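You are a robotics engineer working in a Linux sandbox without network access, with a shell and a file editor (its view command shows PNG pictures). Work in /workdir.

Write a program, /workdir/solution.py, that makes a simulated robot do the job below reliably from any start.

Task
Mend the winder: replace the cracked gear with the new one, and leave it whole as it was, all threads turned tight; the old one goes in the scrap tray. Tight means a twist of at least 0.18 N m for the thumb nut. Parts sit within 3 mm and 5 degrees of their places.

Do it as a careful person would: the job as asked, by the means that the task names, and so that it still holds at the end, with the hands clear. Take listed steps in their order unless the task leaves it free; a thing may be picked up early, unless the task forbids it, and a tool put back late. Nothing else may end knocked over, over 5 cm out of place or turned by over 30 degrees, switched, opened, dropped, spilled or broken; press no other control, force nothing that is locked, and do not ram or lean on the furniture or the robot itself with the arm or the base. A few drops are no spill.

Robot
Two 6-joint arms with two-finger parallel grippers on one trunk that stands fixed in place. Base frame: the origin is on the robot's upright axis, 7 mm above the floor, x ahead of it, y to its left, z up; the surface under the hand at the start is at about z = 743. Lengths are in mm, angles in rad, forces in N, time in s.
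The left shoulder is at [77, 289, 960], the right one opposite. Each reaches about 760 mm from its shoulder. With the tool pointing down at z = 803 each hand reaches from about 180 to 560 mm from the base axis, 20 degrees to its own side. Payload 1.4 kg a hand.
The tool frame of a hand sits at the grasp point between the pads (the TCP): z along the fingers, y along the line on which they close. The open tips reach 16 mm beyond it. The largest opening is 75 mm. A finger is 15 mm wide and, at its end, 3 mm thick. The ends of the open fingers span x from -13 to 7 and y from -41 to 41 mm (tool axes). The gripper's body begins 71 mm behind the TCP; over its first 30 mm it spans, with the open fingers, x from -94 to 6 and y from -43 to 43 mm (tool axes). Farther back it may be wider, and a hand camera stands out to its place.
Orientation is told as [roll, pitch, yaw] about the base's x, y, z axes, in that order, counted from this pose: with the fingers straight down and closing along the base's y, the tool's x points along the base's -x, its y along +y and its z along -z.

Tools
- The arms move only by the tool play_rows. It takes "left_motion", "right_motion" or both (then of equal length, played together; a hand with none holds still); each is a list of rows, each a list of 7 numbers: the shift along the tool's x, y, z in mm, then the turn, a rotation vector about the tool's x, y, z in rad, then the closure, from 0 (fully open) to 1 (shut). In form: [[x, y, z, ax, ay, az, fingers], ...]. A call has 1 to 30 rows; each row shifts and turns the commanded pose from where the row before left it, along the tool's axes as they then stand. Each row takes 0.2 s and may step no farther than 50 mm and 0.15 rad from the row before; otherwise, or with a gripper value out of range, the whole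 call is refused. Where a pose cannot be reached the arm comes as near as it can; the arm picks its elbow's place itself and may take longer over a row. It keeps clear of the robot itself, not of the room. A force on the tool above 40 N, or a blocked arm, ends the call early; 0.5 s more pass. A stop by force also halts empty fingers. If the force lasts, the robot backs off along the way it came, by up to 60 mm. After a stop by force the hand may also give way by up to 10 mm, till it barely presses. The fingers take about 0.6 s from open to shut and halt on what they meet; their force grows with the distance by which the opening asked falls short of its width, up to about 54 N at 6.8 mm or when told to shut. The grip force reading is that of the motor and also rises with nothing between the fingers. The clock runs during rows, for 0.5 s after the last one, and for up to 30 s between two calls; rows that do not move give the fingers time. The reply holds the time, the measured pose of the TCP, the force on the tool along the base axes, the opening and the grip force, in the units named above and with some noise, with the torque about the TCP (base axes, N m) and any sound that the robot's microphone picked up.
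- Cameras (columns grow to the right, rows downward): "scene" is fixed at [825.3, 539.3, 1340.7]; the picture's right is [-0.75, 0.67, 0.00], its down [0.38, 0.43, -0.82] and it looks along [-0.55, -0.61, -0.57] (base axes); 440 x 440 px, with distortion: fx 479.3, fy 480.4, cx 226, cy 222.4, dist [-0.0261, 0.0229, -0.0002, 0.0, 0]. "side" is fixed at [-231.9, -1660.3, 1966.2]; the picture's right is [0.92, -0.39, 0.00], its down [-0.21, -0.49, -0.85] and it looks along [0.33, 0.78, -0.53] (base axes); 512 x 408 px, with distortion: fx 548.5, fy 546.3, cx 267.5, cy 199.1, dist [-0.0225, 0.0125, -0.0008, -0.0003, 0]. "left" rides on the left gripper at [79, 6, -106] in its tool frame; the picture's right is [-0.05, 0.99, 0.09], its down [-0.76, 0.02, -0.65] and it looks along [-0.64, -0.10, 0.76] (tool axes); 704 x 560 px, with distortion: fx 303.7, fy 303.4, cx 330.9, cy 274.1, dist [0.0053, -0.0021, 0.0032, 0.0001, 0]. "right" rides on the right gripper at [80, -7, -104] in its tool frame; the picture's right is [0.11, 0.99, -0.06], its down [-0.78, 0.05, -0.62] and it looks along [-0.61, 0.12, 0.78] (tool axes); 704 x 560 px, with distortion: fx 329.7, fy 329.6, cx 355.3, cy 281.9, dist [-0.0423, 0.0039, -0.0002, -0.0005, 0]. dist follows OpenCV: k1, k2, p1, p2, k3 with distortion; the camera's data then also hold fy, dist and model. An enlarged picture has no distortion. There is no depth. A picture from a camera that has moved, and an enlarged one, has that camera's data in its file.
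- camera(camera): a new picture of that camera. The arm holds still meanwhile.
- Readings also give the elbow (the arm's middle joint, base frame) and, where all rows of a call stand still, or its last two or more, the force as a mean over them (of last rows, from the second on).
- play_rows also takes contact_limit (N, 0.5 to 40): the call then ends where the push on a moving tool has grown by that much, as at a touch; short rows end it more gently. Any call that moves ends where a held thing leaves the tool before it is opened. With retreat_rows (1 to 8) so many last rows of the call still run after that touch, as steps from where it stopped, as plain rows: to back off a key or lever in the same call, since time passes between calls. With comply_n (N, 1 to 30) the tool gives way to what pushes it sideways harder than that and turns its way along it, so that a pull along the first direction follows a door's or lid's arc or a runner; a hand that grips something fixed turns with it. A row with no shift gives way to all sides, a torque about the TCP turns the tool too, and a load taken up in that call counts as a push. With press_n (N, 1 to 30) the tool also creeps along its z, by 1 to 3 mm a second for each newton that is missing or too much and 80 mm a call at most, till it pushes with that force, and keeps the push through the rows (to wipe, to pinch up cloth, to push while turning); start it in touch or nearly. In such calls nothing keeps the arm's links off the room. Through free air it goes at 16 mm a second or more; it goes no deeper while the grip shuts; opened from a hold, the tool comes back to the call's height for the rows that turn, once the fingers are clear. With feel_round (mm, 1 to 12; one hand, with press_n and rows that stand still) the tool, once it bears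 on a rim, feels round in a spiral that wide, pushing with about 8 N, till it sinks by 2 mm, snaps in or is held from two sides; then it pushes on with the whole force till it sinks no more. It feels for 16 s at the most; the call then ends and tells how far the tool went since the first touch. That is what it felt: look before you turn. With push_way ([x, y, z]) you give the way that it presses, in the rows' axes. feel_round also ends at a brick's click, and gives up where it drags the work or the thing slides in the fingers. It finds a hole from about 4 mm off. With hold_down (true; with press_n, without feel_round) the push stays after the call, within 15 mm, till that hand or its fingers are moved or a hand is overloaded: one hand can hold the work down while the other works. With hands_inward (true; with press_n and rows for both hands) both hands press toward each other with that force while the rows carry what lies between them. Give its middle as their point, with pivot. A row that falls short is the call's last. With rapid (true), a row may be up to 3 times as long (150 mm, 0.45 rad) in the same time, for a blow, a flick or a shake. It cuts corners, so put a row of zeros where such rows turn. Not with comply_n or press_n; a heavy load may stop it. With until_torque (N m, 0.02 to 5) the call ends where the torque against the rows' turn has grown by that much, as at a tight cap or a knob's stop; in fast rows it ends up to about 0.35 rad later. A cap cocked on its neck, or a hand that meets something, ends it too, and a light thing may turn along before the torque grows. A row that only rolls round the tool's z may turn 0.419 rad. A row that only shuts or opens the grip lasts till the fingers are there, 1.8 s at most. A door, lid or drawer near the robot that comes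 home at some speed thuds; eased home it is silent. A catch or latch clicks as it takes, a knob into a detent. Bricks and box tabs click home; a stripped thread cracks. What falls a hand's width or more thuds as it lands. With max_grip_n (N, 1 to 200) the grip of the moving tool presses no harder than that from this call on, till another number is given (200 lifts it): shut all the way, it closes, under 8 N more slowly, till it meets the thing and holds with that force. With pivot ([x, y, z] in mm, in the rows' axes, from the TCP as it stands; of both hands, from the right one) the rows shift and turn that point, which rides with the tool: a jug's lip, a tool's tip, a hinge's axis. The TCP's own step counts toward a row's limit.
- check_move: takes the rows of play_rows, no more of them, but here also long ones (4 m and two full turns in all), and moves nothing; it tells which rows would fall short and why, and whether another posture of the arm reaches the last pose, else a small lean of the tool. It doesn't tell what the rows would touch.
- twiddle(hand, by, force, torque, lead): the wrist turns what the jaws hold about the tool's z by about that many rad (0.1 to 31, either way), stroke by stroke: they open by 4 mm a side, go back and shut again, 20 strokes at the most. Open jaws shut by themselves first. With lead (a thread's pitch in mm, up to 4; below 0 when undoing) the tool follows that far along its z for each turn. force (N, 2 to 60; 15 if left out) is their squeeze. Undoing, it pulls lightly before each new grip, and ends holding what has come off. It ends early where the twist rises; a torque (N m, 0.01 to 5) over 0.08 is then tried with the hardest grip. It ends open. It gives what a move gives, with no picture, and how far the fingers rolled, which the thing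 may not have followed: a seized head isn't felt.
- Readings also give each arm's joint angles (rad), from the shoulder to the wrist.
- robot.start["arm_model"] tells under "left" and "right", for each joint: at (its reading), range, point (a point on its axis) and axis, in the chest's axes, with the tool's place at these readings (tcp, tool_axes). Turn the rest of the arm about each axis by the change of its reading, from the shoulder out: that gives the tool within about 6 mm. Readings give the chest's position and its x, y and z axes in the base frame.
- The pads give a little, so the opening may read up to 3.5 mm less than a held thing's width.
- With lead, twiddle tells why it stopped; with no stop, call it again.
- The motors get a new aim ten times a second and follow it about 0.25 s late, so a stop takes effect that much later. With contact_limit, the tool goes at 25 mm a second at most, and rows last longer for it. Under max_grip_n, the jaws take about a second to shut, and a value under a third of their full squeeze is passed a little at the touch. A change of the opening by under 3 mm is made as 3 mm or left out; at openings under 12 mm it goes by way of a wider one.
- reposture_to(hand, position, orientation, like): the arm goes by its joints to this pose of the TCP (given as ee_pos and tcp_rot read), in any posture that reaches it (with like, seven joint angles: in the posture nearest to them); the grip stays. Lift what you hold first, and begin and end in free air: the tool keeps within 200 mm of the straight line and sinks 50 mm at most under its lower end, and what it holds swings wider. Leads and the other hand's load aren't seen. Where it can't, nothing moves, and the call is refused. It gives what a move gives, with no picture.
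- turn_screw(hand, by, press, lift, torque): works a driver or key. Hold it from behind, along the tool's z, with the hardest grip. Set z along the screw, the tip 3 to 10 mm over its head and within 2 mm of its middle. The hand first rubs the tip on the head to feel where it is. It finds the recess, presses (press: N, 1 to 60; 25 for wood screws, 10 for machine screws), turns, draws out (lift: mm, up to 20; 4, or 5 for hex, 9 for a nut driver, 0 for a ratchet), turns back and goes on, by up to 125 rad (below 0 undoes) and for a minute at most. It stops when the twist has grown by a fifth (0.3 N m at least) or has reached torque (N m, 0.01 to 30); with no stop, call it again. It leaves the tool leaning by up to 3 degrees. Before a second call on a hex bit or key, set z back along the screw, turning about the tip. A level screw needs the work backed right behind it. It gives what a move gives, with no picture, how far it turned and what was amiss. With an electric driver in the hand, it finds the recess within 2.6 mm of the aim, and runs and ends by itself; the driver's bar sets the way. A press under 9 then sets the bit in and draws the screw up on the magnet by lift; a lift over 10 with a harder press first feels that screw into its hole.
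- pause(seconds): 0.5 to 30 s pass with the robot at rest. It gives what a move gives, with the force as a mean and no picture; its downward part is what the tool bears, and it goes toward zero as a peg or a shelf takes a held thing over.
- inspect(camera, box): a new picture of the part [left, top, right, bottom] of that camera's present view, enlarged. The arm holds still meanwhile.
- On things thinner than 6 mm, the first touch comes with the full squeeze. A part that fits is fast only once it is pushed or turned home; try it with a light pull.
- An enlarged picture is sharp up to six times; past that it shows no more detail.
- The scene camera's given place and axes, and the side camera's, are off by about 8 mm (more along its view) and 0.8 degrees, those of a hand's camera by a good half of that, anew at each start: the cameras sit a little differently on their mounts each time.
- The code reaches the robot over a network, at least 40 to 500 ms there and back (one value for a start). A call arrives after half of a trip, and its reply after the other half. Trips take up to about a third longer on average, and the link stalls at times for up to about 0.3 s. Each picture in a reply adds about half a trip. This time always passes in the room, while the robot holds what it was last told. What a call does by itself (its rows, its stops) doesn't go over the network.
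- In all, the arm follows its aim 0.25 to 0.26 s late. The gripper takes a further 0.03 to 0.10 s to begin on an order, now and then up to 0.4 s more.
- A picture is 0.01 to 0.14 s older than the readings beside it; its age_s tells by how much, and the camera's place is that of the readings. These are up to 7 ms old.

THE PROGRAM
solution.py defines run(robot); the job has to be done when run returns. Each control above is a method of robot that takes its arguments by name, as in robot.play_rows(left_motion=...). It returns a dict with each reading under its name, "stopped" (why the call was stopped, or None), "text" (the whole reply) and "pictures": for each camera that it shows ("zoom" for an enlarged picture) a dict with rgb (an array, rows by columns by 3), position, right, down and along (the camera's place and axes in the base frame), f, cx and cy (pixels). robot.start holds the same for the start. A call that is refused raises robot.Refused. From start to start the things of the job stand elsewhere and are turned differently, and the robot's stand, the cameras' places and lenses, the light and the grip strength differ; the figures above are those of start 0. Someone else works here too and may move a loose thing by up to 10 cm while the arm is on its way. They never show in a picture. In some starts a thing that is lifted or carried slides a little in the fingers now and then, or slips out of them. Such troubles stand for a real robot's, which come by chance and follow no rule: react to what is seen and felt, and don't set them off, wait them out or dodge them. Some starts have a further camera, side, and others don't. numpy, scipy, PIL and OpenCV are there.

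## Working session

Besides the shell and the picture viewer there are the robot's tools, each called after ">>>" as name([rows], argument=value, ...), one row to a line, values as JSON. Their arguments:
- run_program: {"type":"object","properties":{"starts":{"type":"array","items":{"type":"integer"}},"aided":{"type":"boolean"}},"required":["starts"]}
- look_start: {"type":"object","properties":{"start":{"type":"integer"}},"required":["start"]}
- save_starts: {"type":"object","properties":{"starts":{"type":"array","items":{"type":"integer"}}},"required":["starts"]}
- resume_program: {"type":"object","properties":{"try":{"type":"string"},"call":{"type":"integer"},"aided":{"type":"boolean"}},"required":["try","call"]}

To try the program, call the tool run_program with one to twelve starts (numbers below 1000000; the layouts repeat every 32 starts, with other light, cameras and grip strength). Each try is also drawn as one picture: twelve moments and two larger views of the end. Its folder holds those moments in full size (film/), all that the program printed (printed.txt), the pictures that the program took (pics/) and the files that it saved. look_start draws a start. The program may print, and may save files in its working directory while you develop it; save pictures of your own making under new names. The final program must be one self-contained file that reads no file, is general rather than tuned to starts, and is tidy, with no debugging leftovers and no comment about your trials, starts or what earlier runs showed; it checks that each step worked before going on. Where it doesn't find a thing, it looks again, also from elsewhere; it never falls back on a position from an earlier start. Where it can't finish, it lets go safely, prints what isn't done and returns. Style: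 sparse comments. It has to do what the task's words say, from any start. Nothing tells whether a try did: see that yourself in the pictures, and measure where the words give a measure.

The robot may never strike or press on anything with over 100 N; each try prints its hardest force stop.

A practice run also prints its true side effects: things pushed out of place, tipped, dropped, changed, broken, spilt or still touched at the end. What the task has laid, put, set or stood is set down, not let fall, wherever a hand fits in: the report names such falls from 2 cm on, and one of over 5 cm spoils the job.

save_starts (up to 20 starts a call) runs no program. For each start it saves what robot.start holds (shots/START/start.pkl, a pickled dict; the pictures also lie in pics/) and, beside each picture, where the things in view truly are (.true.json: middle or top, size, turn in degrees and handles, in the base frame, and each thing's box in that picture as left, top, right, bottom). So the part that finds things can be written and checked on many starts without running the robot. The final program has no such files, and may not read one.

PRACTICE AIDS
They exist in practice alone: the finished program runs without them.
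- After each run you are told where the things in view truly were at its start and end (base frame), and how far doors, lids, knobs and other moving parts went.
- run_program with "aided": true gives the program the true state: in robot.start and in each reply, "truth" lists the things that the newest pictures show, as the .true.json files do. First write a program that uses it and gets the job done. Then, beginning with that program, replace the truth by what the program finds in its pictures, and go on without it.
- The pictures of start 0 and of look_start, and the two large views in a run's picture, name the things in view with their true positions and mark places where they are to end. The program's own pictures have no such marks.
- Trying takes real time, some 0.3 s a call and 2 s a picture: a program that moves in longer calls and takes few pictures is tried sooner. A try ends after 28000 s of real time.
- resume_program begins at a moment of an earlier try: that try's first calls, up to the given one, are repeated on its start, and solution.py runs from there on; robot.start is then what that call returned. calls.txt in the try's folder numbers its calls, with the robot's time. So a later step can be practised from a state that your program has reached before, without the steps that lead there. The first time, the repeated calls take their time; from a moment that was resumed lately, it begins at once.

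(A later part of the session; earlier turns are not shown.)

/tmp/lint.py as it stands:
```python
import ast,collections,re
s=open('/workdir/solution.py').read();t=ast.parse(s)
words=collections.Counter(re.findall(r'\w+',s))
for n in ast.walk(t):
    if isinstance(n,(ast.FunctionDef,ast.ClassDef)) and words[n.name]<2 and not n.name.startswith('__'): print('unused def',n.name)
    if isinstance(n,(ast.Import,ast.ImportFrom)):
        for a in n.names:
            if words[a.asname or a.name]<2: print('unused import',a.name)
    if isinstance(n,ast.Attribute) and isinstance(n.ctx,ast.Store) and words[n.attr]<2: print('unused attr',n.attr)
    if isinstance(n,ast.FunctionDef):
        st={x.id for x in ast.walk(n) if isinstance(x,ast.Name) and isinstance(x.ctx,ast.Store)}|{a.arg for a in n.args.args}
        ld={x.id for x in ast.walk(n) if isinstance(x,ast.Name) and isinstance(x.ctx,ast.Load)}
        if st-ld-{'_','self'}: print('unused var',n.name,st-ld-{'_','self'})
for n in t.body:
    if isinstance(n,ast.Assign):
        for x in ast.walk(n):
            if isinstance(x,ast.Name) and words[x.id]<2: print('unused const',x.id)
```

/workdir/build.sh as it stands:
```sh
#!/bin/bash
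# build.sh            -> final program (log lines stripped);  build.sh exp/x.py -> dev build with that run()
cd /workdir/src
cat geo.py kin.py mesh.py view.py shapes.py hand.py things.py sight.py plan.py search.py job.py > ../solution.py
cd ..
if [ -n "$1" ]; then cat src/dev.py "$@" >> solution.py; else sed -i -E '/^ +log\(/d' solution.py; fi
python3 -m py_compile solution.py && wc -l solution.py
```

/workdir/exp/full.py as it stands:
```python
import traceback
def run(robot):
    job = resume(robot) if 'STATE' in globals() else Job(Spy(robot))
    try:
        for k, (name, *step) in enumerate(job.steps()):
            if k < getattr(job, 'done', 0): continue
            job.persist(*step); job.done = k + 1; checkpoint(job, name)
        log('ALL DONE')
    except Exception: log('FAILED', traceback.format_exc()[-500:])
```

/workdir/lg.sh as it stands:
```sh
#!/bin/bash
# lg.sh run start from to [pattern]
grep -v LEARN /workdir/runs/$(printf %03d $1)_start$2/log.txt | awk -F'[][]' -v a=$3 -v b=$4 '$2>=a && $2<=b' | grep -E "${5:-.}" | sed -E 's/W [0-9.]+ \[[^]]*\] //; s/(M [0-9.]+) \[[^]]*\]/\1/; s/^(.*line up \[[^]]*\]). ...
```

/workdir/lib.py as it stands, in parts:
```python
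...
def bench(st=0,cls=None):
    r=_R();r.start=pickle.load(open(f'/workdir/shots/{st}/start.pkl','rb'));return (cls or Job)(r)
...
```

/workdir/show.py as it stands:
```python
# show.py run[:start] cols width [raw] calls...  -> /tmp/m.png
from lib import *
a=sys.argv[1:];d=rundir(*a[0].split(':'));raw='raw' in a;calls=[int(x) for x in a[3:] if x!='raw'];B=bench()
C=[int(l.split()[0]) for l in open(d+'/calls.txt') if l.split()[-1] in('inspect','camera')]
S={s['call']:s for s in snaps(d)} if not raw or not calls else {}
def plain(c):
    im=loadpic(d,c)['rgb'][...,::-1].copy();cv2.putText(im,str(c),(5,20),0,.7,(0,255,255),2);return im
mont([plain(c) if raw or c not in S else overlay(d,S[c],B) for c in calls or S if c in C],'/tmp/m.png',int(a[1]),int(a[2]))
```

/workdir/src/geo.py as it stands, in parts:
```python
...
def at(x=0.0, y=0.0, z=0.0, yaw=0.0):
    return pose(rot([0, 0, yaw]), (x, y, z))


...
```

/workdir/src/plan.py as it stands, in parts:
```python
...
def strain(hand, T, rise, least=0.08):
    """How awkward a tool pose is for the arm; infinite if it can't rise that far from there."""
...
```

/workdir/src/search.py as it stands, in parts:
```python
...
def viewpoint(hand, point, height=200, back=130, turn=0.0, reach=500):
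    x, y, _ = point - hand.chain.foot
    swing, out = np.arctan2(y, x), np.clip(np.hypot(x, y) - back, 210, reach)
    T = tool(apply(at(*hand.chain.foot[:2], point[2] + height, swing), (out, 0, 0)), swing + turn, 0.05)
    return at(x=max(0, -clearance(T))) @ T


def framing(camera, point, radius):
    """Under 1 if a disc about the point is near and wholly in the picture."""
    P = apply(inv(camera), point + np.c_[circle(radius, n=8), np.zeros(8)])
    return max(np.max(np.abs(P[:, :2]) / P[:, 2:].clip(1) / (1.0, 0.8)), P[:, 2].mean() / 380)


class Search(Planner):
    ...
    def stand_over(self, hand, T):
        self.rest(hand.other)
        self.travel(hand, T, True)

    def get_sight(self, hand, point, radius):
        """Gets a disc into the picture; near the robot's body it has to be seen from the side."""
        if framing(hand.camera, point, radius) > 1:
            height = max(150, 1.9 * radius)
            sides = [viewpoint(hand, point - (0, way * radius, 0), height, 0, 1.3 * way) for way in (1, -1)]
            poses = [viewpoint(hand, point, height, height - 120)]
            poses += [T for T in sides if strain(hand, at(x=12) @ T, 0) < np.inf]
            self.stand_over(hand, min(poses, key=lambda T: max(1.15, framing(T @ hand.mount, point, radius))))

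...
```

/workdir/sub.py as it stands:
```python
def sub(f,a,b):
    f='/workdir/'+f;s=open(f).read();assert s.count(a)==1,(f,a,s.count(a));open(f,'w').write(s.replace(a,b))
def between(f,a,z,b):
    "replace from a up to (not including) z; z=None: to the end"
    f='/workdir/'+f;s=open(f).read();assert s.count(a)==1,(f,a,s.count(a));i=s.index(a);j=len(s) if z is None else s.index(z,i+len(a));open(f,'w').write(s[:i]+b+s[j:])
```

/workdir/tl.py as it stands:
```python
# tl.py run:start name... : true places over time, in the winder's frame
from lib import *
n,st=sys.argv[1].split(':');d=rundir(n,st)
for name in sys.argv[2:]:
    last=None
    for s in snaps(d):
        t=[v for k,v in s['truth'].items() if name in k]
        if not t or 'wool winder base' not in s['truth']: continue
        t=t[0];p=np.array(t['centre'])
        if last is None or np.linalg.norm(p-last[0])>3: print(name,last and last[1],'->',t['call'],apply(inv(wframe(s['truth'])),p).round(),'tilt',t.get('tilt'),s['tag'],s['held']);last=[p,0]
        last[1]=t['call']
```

```bash
cd /workdir && cat > /tmp/e.py <<'EOF'
from sub import *
between('src/search.py','            height = max(150, 1.9 * radius)','            self.stand_over(hand, min(poses','''            back = max(30, 1.9 * radius - 120)
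            sides = [viewpoint(hand, point - (0, way * back, 0), back + 120, 0, 1.3 * way) for way in (1, -1)]
            poses = [viewpoint(hand, point, back + 120, back)]
            poses += [T for T in sides if strain(hand, at(x=12) @ T, 0) < np.inf]
''')
sub('src/search.py','max(1.15, framing(','max(1.1, framing(')
EOF
./py /tmp/e.py
cat > /tmp/c.py <<'EOF'
from lib import *
B=bench(0);h=B.hands[0]
for radius in (B.tray.radius,B.bridge.radius):
  for p in [(180,245),(200,245),(231,245),(231,100),(231,330),(231,400),(274,170),(274,290),(320,140),(320,290),(420,0),(600,200)]:
    point=np.r_[p,760.];back=max(30,1.9*radius-120)
    Ts=[viewpoint(h,point,back+120,back)]+[viewpoint(h, point - (0, way * back, 0), back+120, 0, 1.3 * way) for way in (1, -1)]
    print(round(radius),p,[f"{framing(T@h.mount,point,radius):.2f}{'' if strain(h,at(x=12)@T,0)<np.inf else 'x'}" for T in Ts],Ts[2][:3,3])
EOF
./py /tmp/c.py; cat exp/mc.py | head -70
```

```text
82 (180, 245) ['2.39', '1.43', '1.01'] [267.65 268.12 916.63]
82 (200, 245) ['1.98', '1.24', '0.97'] [268.29 272.61 916.63]
82 (231, 245) ['1.52', '1.04', '0.92'] [268.88 277.53 916.63]
82 (231, 100) ['1.06', '1.40', '0.76'] [265.45 136.63 916.63]
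82 (231, 330) ['1.58', '0.93', '0.94'] [255.8  376.28 916.63]
82 (231, 400) ['1.47', '0.92', '1.17'] [264.05 436.63 916.63]
82 (274, 170) ['1.00', '0.97', '0.86'] [274.   206.63 916.63]
82 (274, 290) ['1.11', '0.88', '0.84'] [274.   326.63 916.63]
82 (320, 140) ['0.85', '0.97', '0.85'] [320.   176.63 916.63]
82 (320, 290) ['0.86', '0.87', '0.84'] [320.   326.63 916.63]
82 (420, 0) ['0.86', '0.98x', '0.84'] [420.    36.63 916.63]
82 (600, 200) ['0.77x', '0.77x', '0.79x'] [556.68 241.72 916.63]
118 (180, 245) ['2.58', '1.95', '0.94'] [254.85 378.66 983.47]
118 (200, 245) ['2.20', '1.60', '0.93'] [258.57 368.72 983.47]
118 (231, 245) ['1.77', '1.25', '0.94'] [262.16 357.29 983.47]
118 (231, 100) ['1.26', '1.64', '0.95'] [250.34 196.74 983.47]
118 (231, 330) ['1.86', '0.93', '1.12'] [263.56 433.47 983.47]
118 (231, 400) ['1.73', '0.91', '1.28'] [270.26 503.47 983.47]
118 (274, 170) ['1.28', '1.06', '0.96'] [274.   273.47 983.47]
118 (274, 290) ['1.40', '0.92', '0.93'] [274.   393.47 983.47]
118 (320, 140) ['0.91', '1.04', '0.96'] [320.   243.47 983.47]
118 (320, 290) ['1.05', '0.90', '0.94'] [320.   393.47 983.47]
118 (420, 0) ['0.96', '0.98x', '0.95x'] [420.   103.47 983.47]
118 (600, 200) ['0.96x', '0.96x', '0.97x'] [560.09 303.22 983.47]
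# offline Monte Carlo of the planner: mixed layouts, things moved at random.  mc.py x first last [chance]
from lib import *
SCENES=[];FAR=float(os.environ.get("FAR",0))
for d in sorted(glob.glob('/workdir/runs/02[4678]_*'))[::-1]:
    F=sorted(glob.glob(d+'/ck_*.pkl'),key=lambda f:int(f.split('_')[-1][:-4]))
    if len(F)>1 and int(d.split('start')[-1])%32 not in [s for s,_ in SCENES]: SCENES.append((int(d.split('start')[-1])%32,F[:2]))
def warp(m,D):
    M=np.c_[D[:2,:2],(D[:2,:2]@(0,-900)+D[:2,3]+(0,900))/2]
    return cv2.warpAffine(m.astype(np.uint8),M,m.shape[::-1],flags=cv2.INTER_NEAREST,borderMode=cv2.BORDER_REPLICATE)>0
def scene(seed):
    rng=np.random.default_rng(seed)
    while True:
        st,f=SCENES[seed%len(SCENES)];c,c2=(pickle.load(open(x,'rb')) for x in f);B=bench(st)
        for k in('new gear','scrap tray'): c['things'][k]=c2['things'][k]
        W=c['things']['winder'][0];D=nudge(np.eye(4),np.r_[rng.normal(0,(25,45)),0,0,0,rng.normal(0,0.3)],W[:3,3])
        for t in B.things:
            T=c['things'][t.name][0];t.pose=None if T is None else D@T
        for h,x in zip(B.hands,c['hands']): h.errors=x['errors']
        B.top,B.bare=warp(c['extra']['top'],D),warp(c['extra']['bare'],D)
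        B.bare|=B.top&(Terrain(B.known(B.leaflet),0,14).grid>0)
        if not 355<B.base.pose[0,3]<520 or B.top[450,90]: continue
        if FAR: seed+=1
        far=[np.linalg.norm((t.pose[:3,3]-h.chain.foot)[:2]) for t,h in zip((B.tray,B.new),B.hands)]
        if FAR<max(far) and far[0]<690 and far[1]<660 and abs(yaw_of(B.base.pose)+1.57)<.87 and min(B.tray.pose[0,3],B.new.pose[0,3])>230: return B,rng,st
def shove(B,thing,rng):
    ter=Terrain(B.known(thing),B.table,6)
    for _ in range(100):
        a=rng.uniform(0,7);T=at(*rng.uniform(50,100)*np.array([np.cos(a),np.sin(a)]))@thing.pose
        P=apply(T,thing.points);u,v=Terrain.cells(P).T
        if ter.grid[v,u].max()<B.table+1 and B.top[v,u].all(): thing.pose=T;return True
def simulate(seed,chance):
    B,rng,st=scene(seed);t0=time.time();out=[f'{seed} s{st} '+str([int(np.linalg.norm((t.pose[:3,3]-h.chain.foot)[:2])) for t,h in zip((B.tray,B.new),B.hands)])];left=[3]
    def desc(p): return f"{p.hand.side[0]}{np.degrees(tilt_of(p.grasp@pose(DOWN))):.0f}"+(f"@{p.grasp[0,3]:.0f}" if abs(p.grasp[0,3])>18 else "")
    def pick(thing,plan):
        if left[0] and B.stands(thing) and rng.random()<chance and shove(B,thing,rng):
            left[0]-=1;out.append('MOVE '+thing.name[:5]);raise Mishap('moved')
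        out.append(thing.name[:5]+' '+desc(plan));plan.hand.held=thing;thing.seated=False;plan.hand.grip=inv(plan.grasp)
        if hasattr(plan,'jaws'):
            thing.jaws=plan.jaws
            if plan.jaws!=thing.handles[0].jaws(): out[-1]+=f'*{plan.jaws[0]}'
    def put(hand,goal,seated=False):
        t=hand.held
        if tilt_of(goal)>.1: out.append('TILT');goal=at(*goal[:2,3],B.table,yaw_of(goal))
        t.pose=goal;t.seated=seated;hand.held=None
        if t is B.bridge and not seated: out[-1]+=' '+str(d6(inv(B.base.pose)@goal)[[0,1,5]].round().astype(int))
    def unscrew():
        B.ready_nut() if hasattr(B,'ready_nut') else None
        h,g,lo,hi=B.stroke();out.append(f'stroke {h.side[0]} {hi-lo:.1f}');h.held=B.nut;h.grip=inv(at(yaw=hi)@g);B.nut.seated=False
    def screw_on():
        B.bring(B.nut,B.seats(B.nut),B.start_nut);h,g,lo,hi=B.stroke();out.append(f'stroke {h.side[0]} {hi-lo:.1f}')
    B.pick=pick;B.set_down=B.scrap=put;B.fit=B.start_nut=lambda h,g:put(h,g,True);B.unscrew=unscrew;B.screw_on=screw_on
    B.robot.Refused=ZeroDivisionError;B.lookouts=lambda *a:iter(B.hands);B.watch=B.square_up=B.look_round=B.look=lambda *a:None
    try:
        for name,*step in B.steps()[1:-2]: B.persist(*step)
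    except Trouble as e: out.append('!!!'+str(e));picture(B,f'/tmp/mc{seed}.png')
    print(' | '.join(out),f't{time.time()-t0:.0f}',flush=True)
    return B
def picture(B,f):
    im=np.dstack([B.bare*120+B.top*60]*3).astype(np.uint8)
    for k,t in enumerate(B.known()):
        u,v=Terrain.cells(apply(t.pose,t.points)).T;im[v,u]=[(0,0,255),(0,255,0),(255,0,0),(0,255,255),(255,0,255),(255,255,0)][k%6]
    for h in B.hands: cv2.circle(im,tuple(int(x) for x in Terrain.cells(h.chain.foot)),5,(255,255,255),-1)
    im=np.ascontiguousarray(im.transpose(1,0,2)[380:20:-1,700:150:-1]);cv2.putText(im,f[5:-4],(5,20),0,.7,(0,255,255),2);cv2.imwrite(f,im)
if len(sys.argv)>3:
    for seed in range(int(sys.argv[2]),int(sys.argv[3])): simulate(seed,float(sys.argv[4]))
```

```bash
cd /workdir && ./lg.sh 40 60 600 660 | head -50; ./py tl.py 40:60 "winding cone" | tail -12; ./py show.py 40:60 3 520 616 617 619 620 621 623
```

```text
[602] LOOK left scrap tray True M 0.95 [-217.5 -29.9 -0.6] y-164.6 t0.6 TRUE [-217 -29 0] y15 t0
[603] LOOK left cracked gear True M 0.60 [-206.9 -17.8 4.5] y-30.4 t0.4 TRUE [-204 -14 4] y-30 t0
[604] LOOK left cone True M 0.69 [-243.5 102.4 0.5] y98.1 t0.4 TRUE [-242 104 0] y98 t0
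[607] LOOK left cone True M 0.69 [-247. 107.8 2.2] y98.2 t1.1 TRUE [-242 104 0] y98 t0
[607] reach miss [0.87 -0.44 72.62 -0.74 0.06 -0.87]
[610] LOOK left cone True M 0.72 [-245.9 107.8 2.5] y98.1 t1.0 TRUE [-242 104 0] y98 t0
[610] reach miss [-1.63 1.61 0.35 0.01 0.01 0.38]
[613] LOOK left cone True M 0.75 [-246.8 108.6 2.5] y98.4 t1.0 TRUE [-242 104 0] y98 t0
[613] reach miss [-0.11 -1.78 -0.62 -0.17 -0.11 -0.47]
[615] lift 0 [-0.44 0.22 0.74 -0.06 -0.25 -0.01]
[616] LOOK left cone True M 0.63 [-245.5 108.3 19.7] y98.3 t0.9 TRUE [-241 105 17] y98 t0
[619] LOOK left cone False M 0.03 [59.4 1.3 94.2] y2.1 t0.9 TRUE [58 2 57] y2 t1
[620] LOOK left cone False M 0.05 [59.6 1. 94.5] y2.1 t0.9 TRUE [58 2 57] y2 t1
[621] IN HAND 0.7503211497357449 [0.46 -0.11 -37.2 0.14 0.02 0.13]
[621] MISHAP the cone slid in the fingers
[625] LOOK left cone True M 0.64 [-232.3 108.3 20.1] y82.2 t0.6 TRUE [-229 107 17] y82 t2
[627] set down [-0.37 -0.86 2.71 0. 0.17 -0.01]
[628] LOOK left cone True M 0.71 [-232. 108.7 2.7] y82.6 t0.2 TRUE [-228 106 0] y82 t1
[632] LOOK left cone True M 0.71 [-232.1 108.7 2.3] y82.6 t1.0 TRUE [-228 105 0] y82 t0
[633] square [0.76 0.76 0.46 0.01 0.01 0. 0. 0. 0. 0. 0.01 0.01 0.01 0.01 0.01 0.01 0. 0. 0. 0. 0. 0. 0. 0.38 0.77]
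[635] LOOK left winder True [0. 0. 0.] y0.0 t0.0 TRUE [425 144 752] y-35 t0
[636] square [0.86 0.86 0.15 0.14 0.11 0.07 0.06 0.04 0.04 0.04 0.07 0.09 0.04 0.05 0.04 0.03 0.04 0.04 0.03 0.04 0.08 0.06 0.06 0.15 0.17 0.17 0.16 0.15 0.09 0.08 0.06 0
[636] TURN OF crank [-27. 0. 42.] y0.7 t0.0 TRUE [-27 0 42] y0 t0
[638] LOOK left winder True [0. 0. 0.] y0.0 t0.0 TRUE [425 144 752] y-35 t0
[639] square [0.71 0.21 0.25 0.32 0.33 0.24 0.22]
[639] TURN OF new gear [55. 0. 20.] y-178.0 t0.0 TRUE [55 0 20] y2 t0
[642] LOOK left scrap tray True M 0.93 [-217.6 -30. -0.1] y-164.4 t0.7 TRUE [-217 -29 0] y15 t0
[643] LOOK left cracked gear True M 0.58 [-207. -17.8 4.7] y-30.2 t0.3 TRUE [-204 -14 4] y-30 t0
[644] LOOK left cone True M 0.71 [-229.5 103.7 0.7] y82.8 t0.4 TRUE [-228 105 0] y82 t0
[646] LOOK left cone True M 0.69 [-232.5 108.9 2.7] y82.9 t1.0 TRUE [-228 105 0] y82 t0
[646] reach miss [1.35 -0.74 58.05 -0.03 -0.52 -0.31]
[649] LOOK left cone True M 0.76 [-231.6 109.4 2.9] y82.8 t1.0 TRUE [-228 105 0] y82 t0
[649] reach miss [-1.2 0.15 0.59 -0.06 0.23 0.1 ]
[651] lift 0 [-1.01 0.41 -0.12 -0.03 0.09 -0.09]
[652] LOOK left cone True M 0.64 [-231.9 109.9 21.3] y82.8 t0.9 TRUE [-228 106 18] y82 t0
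[654] LOOK left cone True M 0.64 [61. 3.1 92.2] y2.3 t1.1 TRUE [60 3 92] y2 t1
[657] LOOK left cone True M 0.65 [57.9 -2.6 55.6] y2.1 t0.3 TRUE [57 -3 55] y2 t1
[657] line up [0.72 -3.79 -0.44 -0.3 -0.09 -0.06]
[660] LOOK left cone True M 0.65 [55.5 0.9 55.7] y1.9 t0.2 TRUE [55 1 56] y1 t0
[660] line up [0.98 0.41 -0.3 -0.16 0.06 -0.23]
winding cone 79 -> 82 [ 54.  -1. 118.] tilt 0 cone cone
winding cone 82 -> 85 [-241.  109.   80.] tilt 1 cone cone
winding cone 85 -> 88 [-240.  108.   44.] tilt 0 cone cone
winding cone 613 -> 616 [-241.  105.   61.] tilt 0 cone cone
winding cone 616 -> 619 [ 58.   2. 102.] tilt 1 cone cone
winding cone 620 -> 625 [-229.  107.   62.] tilt 2 cone cone
winding cone 625 -> 628 [-228.  106.   45.] tilt 1 cone cone
winding cone 649 -> 652 [-228.  106.   62.] tilt 0 cone cone
winding cone 652 -> 654 [ 60.   3. 136.] tilt 1 cone cone
winding cone 654 -> 657 [ 57.  -3. 100.] tilt 1 cone cone
winding cone 657 -> 660 [ 55.   1. 100.] tilt 0 cone cone
winding cone 663 -> 666 [55.  0. 86.] tilt 0 cone cone
```

View /tmp/m.png

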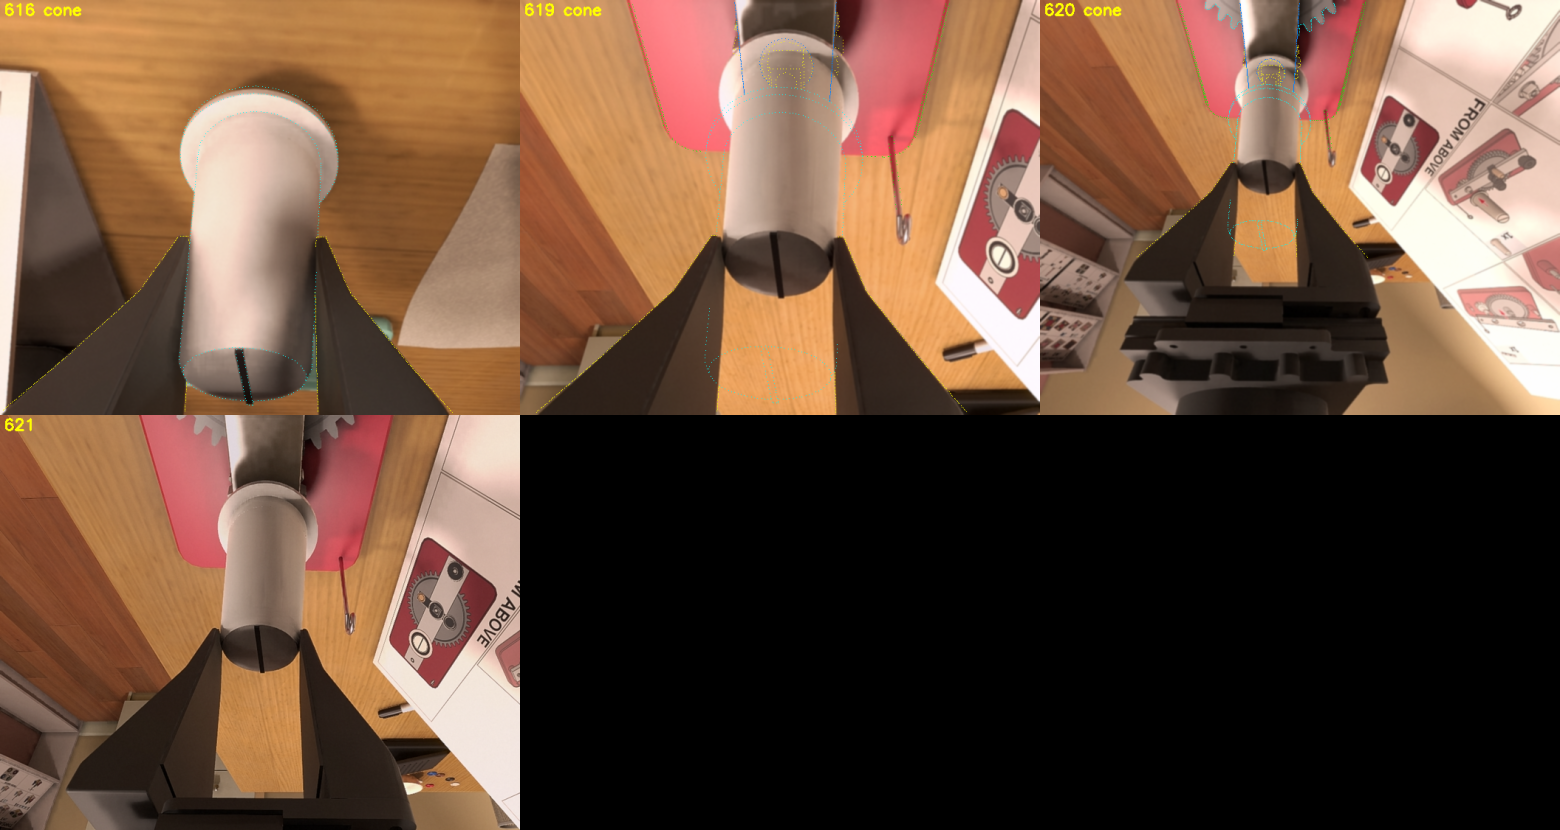

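```bash
cd /workdir && ./build.sh && ./py /tmp/lint.py | head; ./build.sh exp/full.py; mkdir -p old/src39; cp src/*.py old/src39/
```

```text
2067 solution.py
2177 solution.py
```

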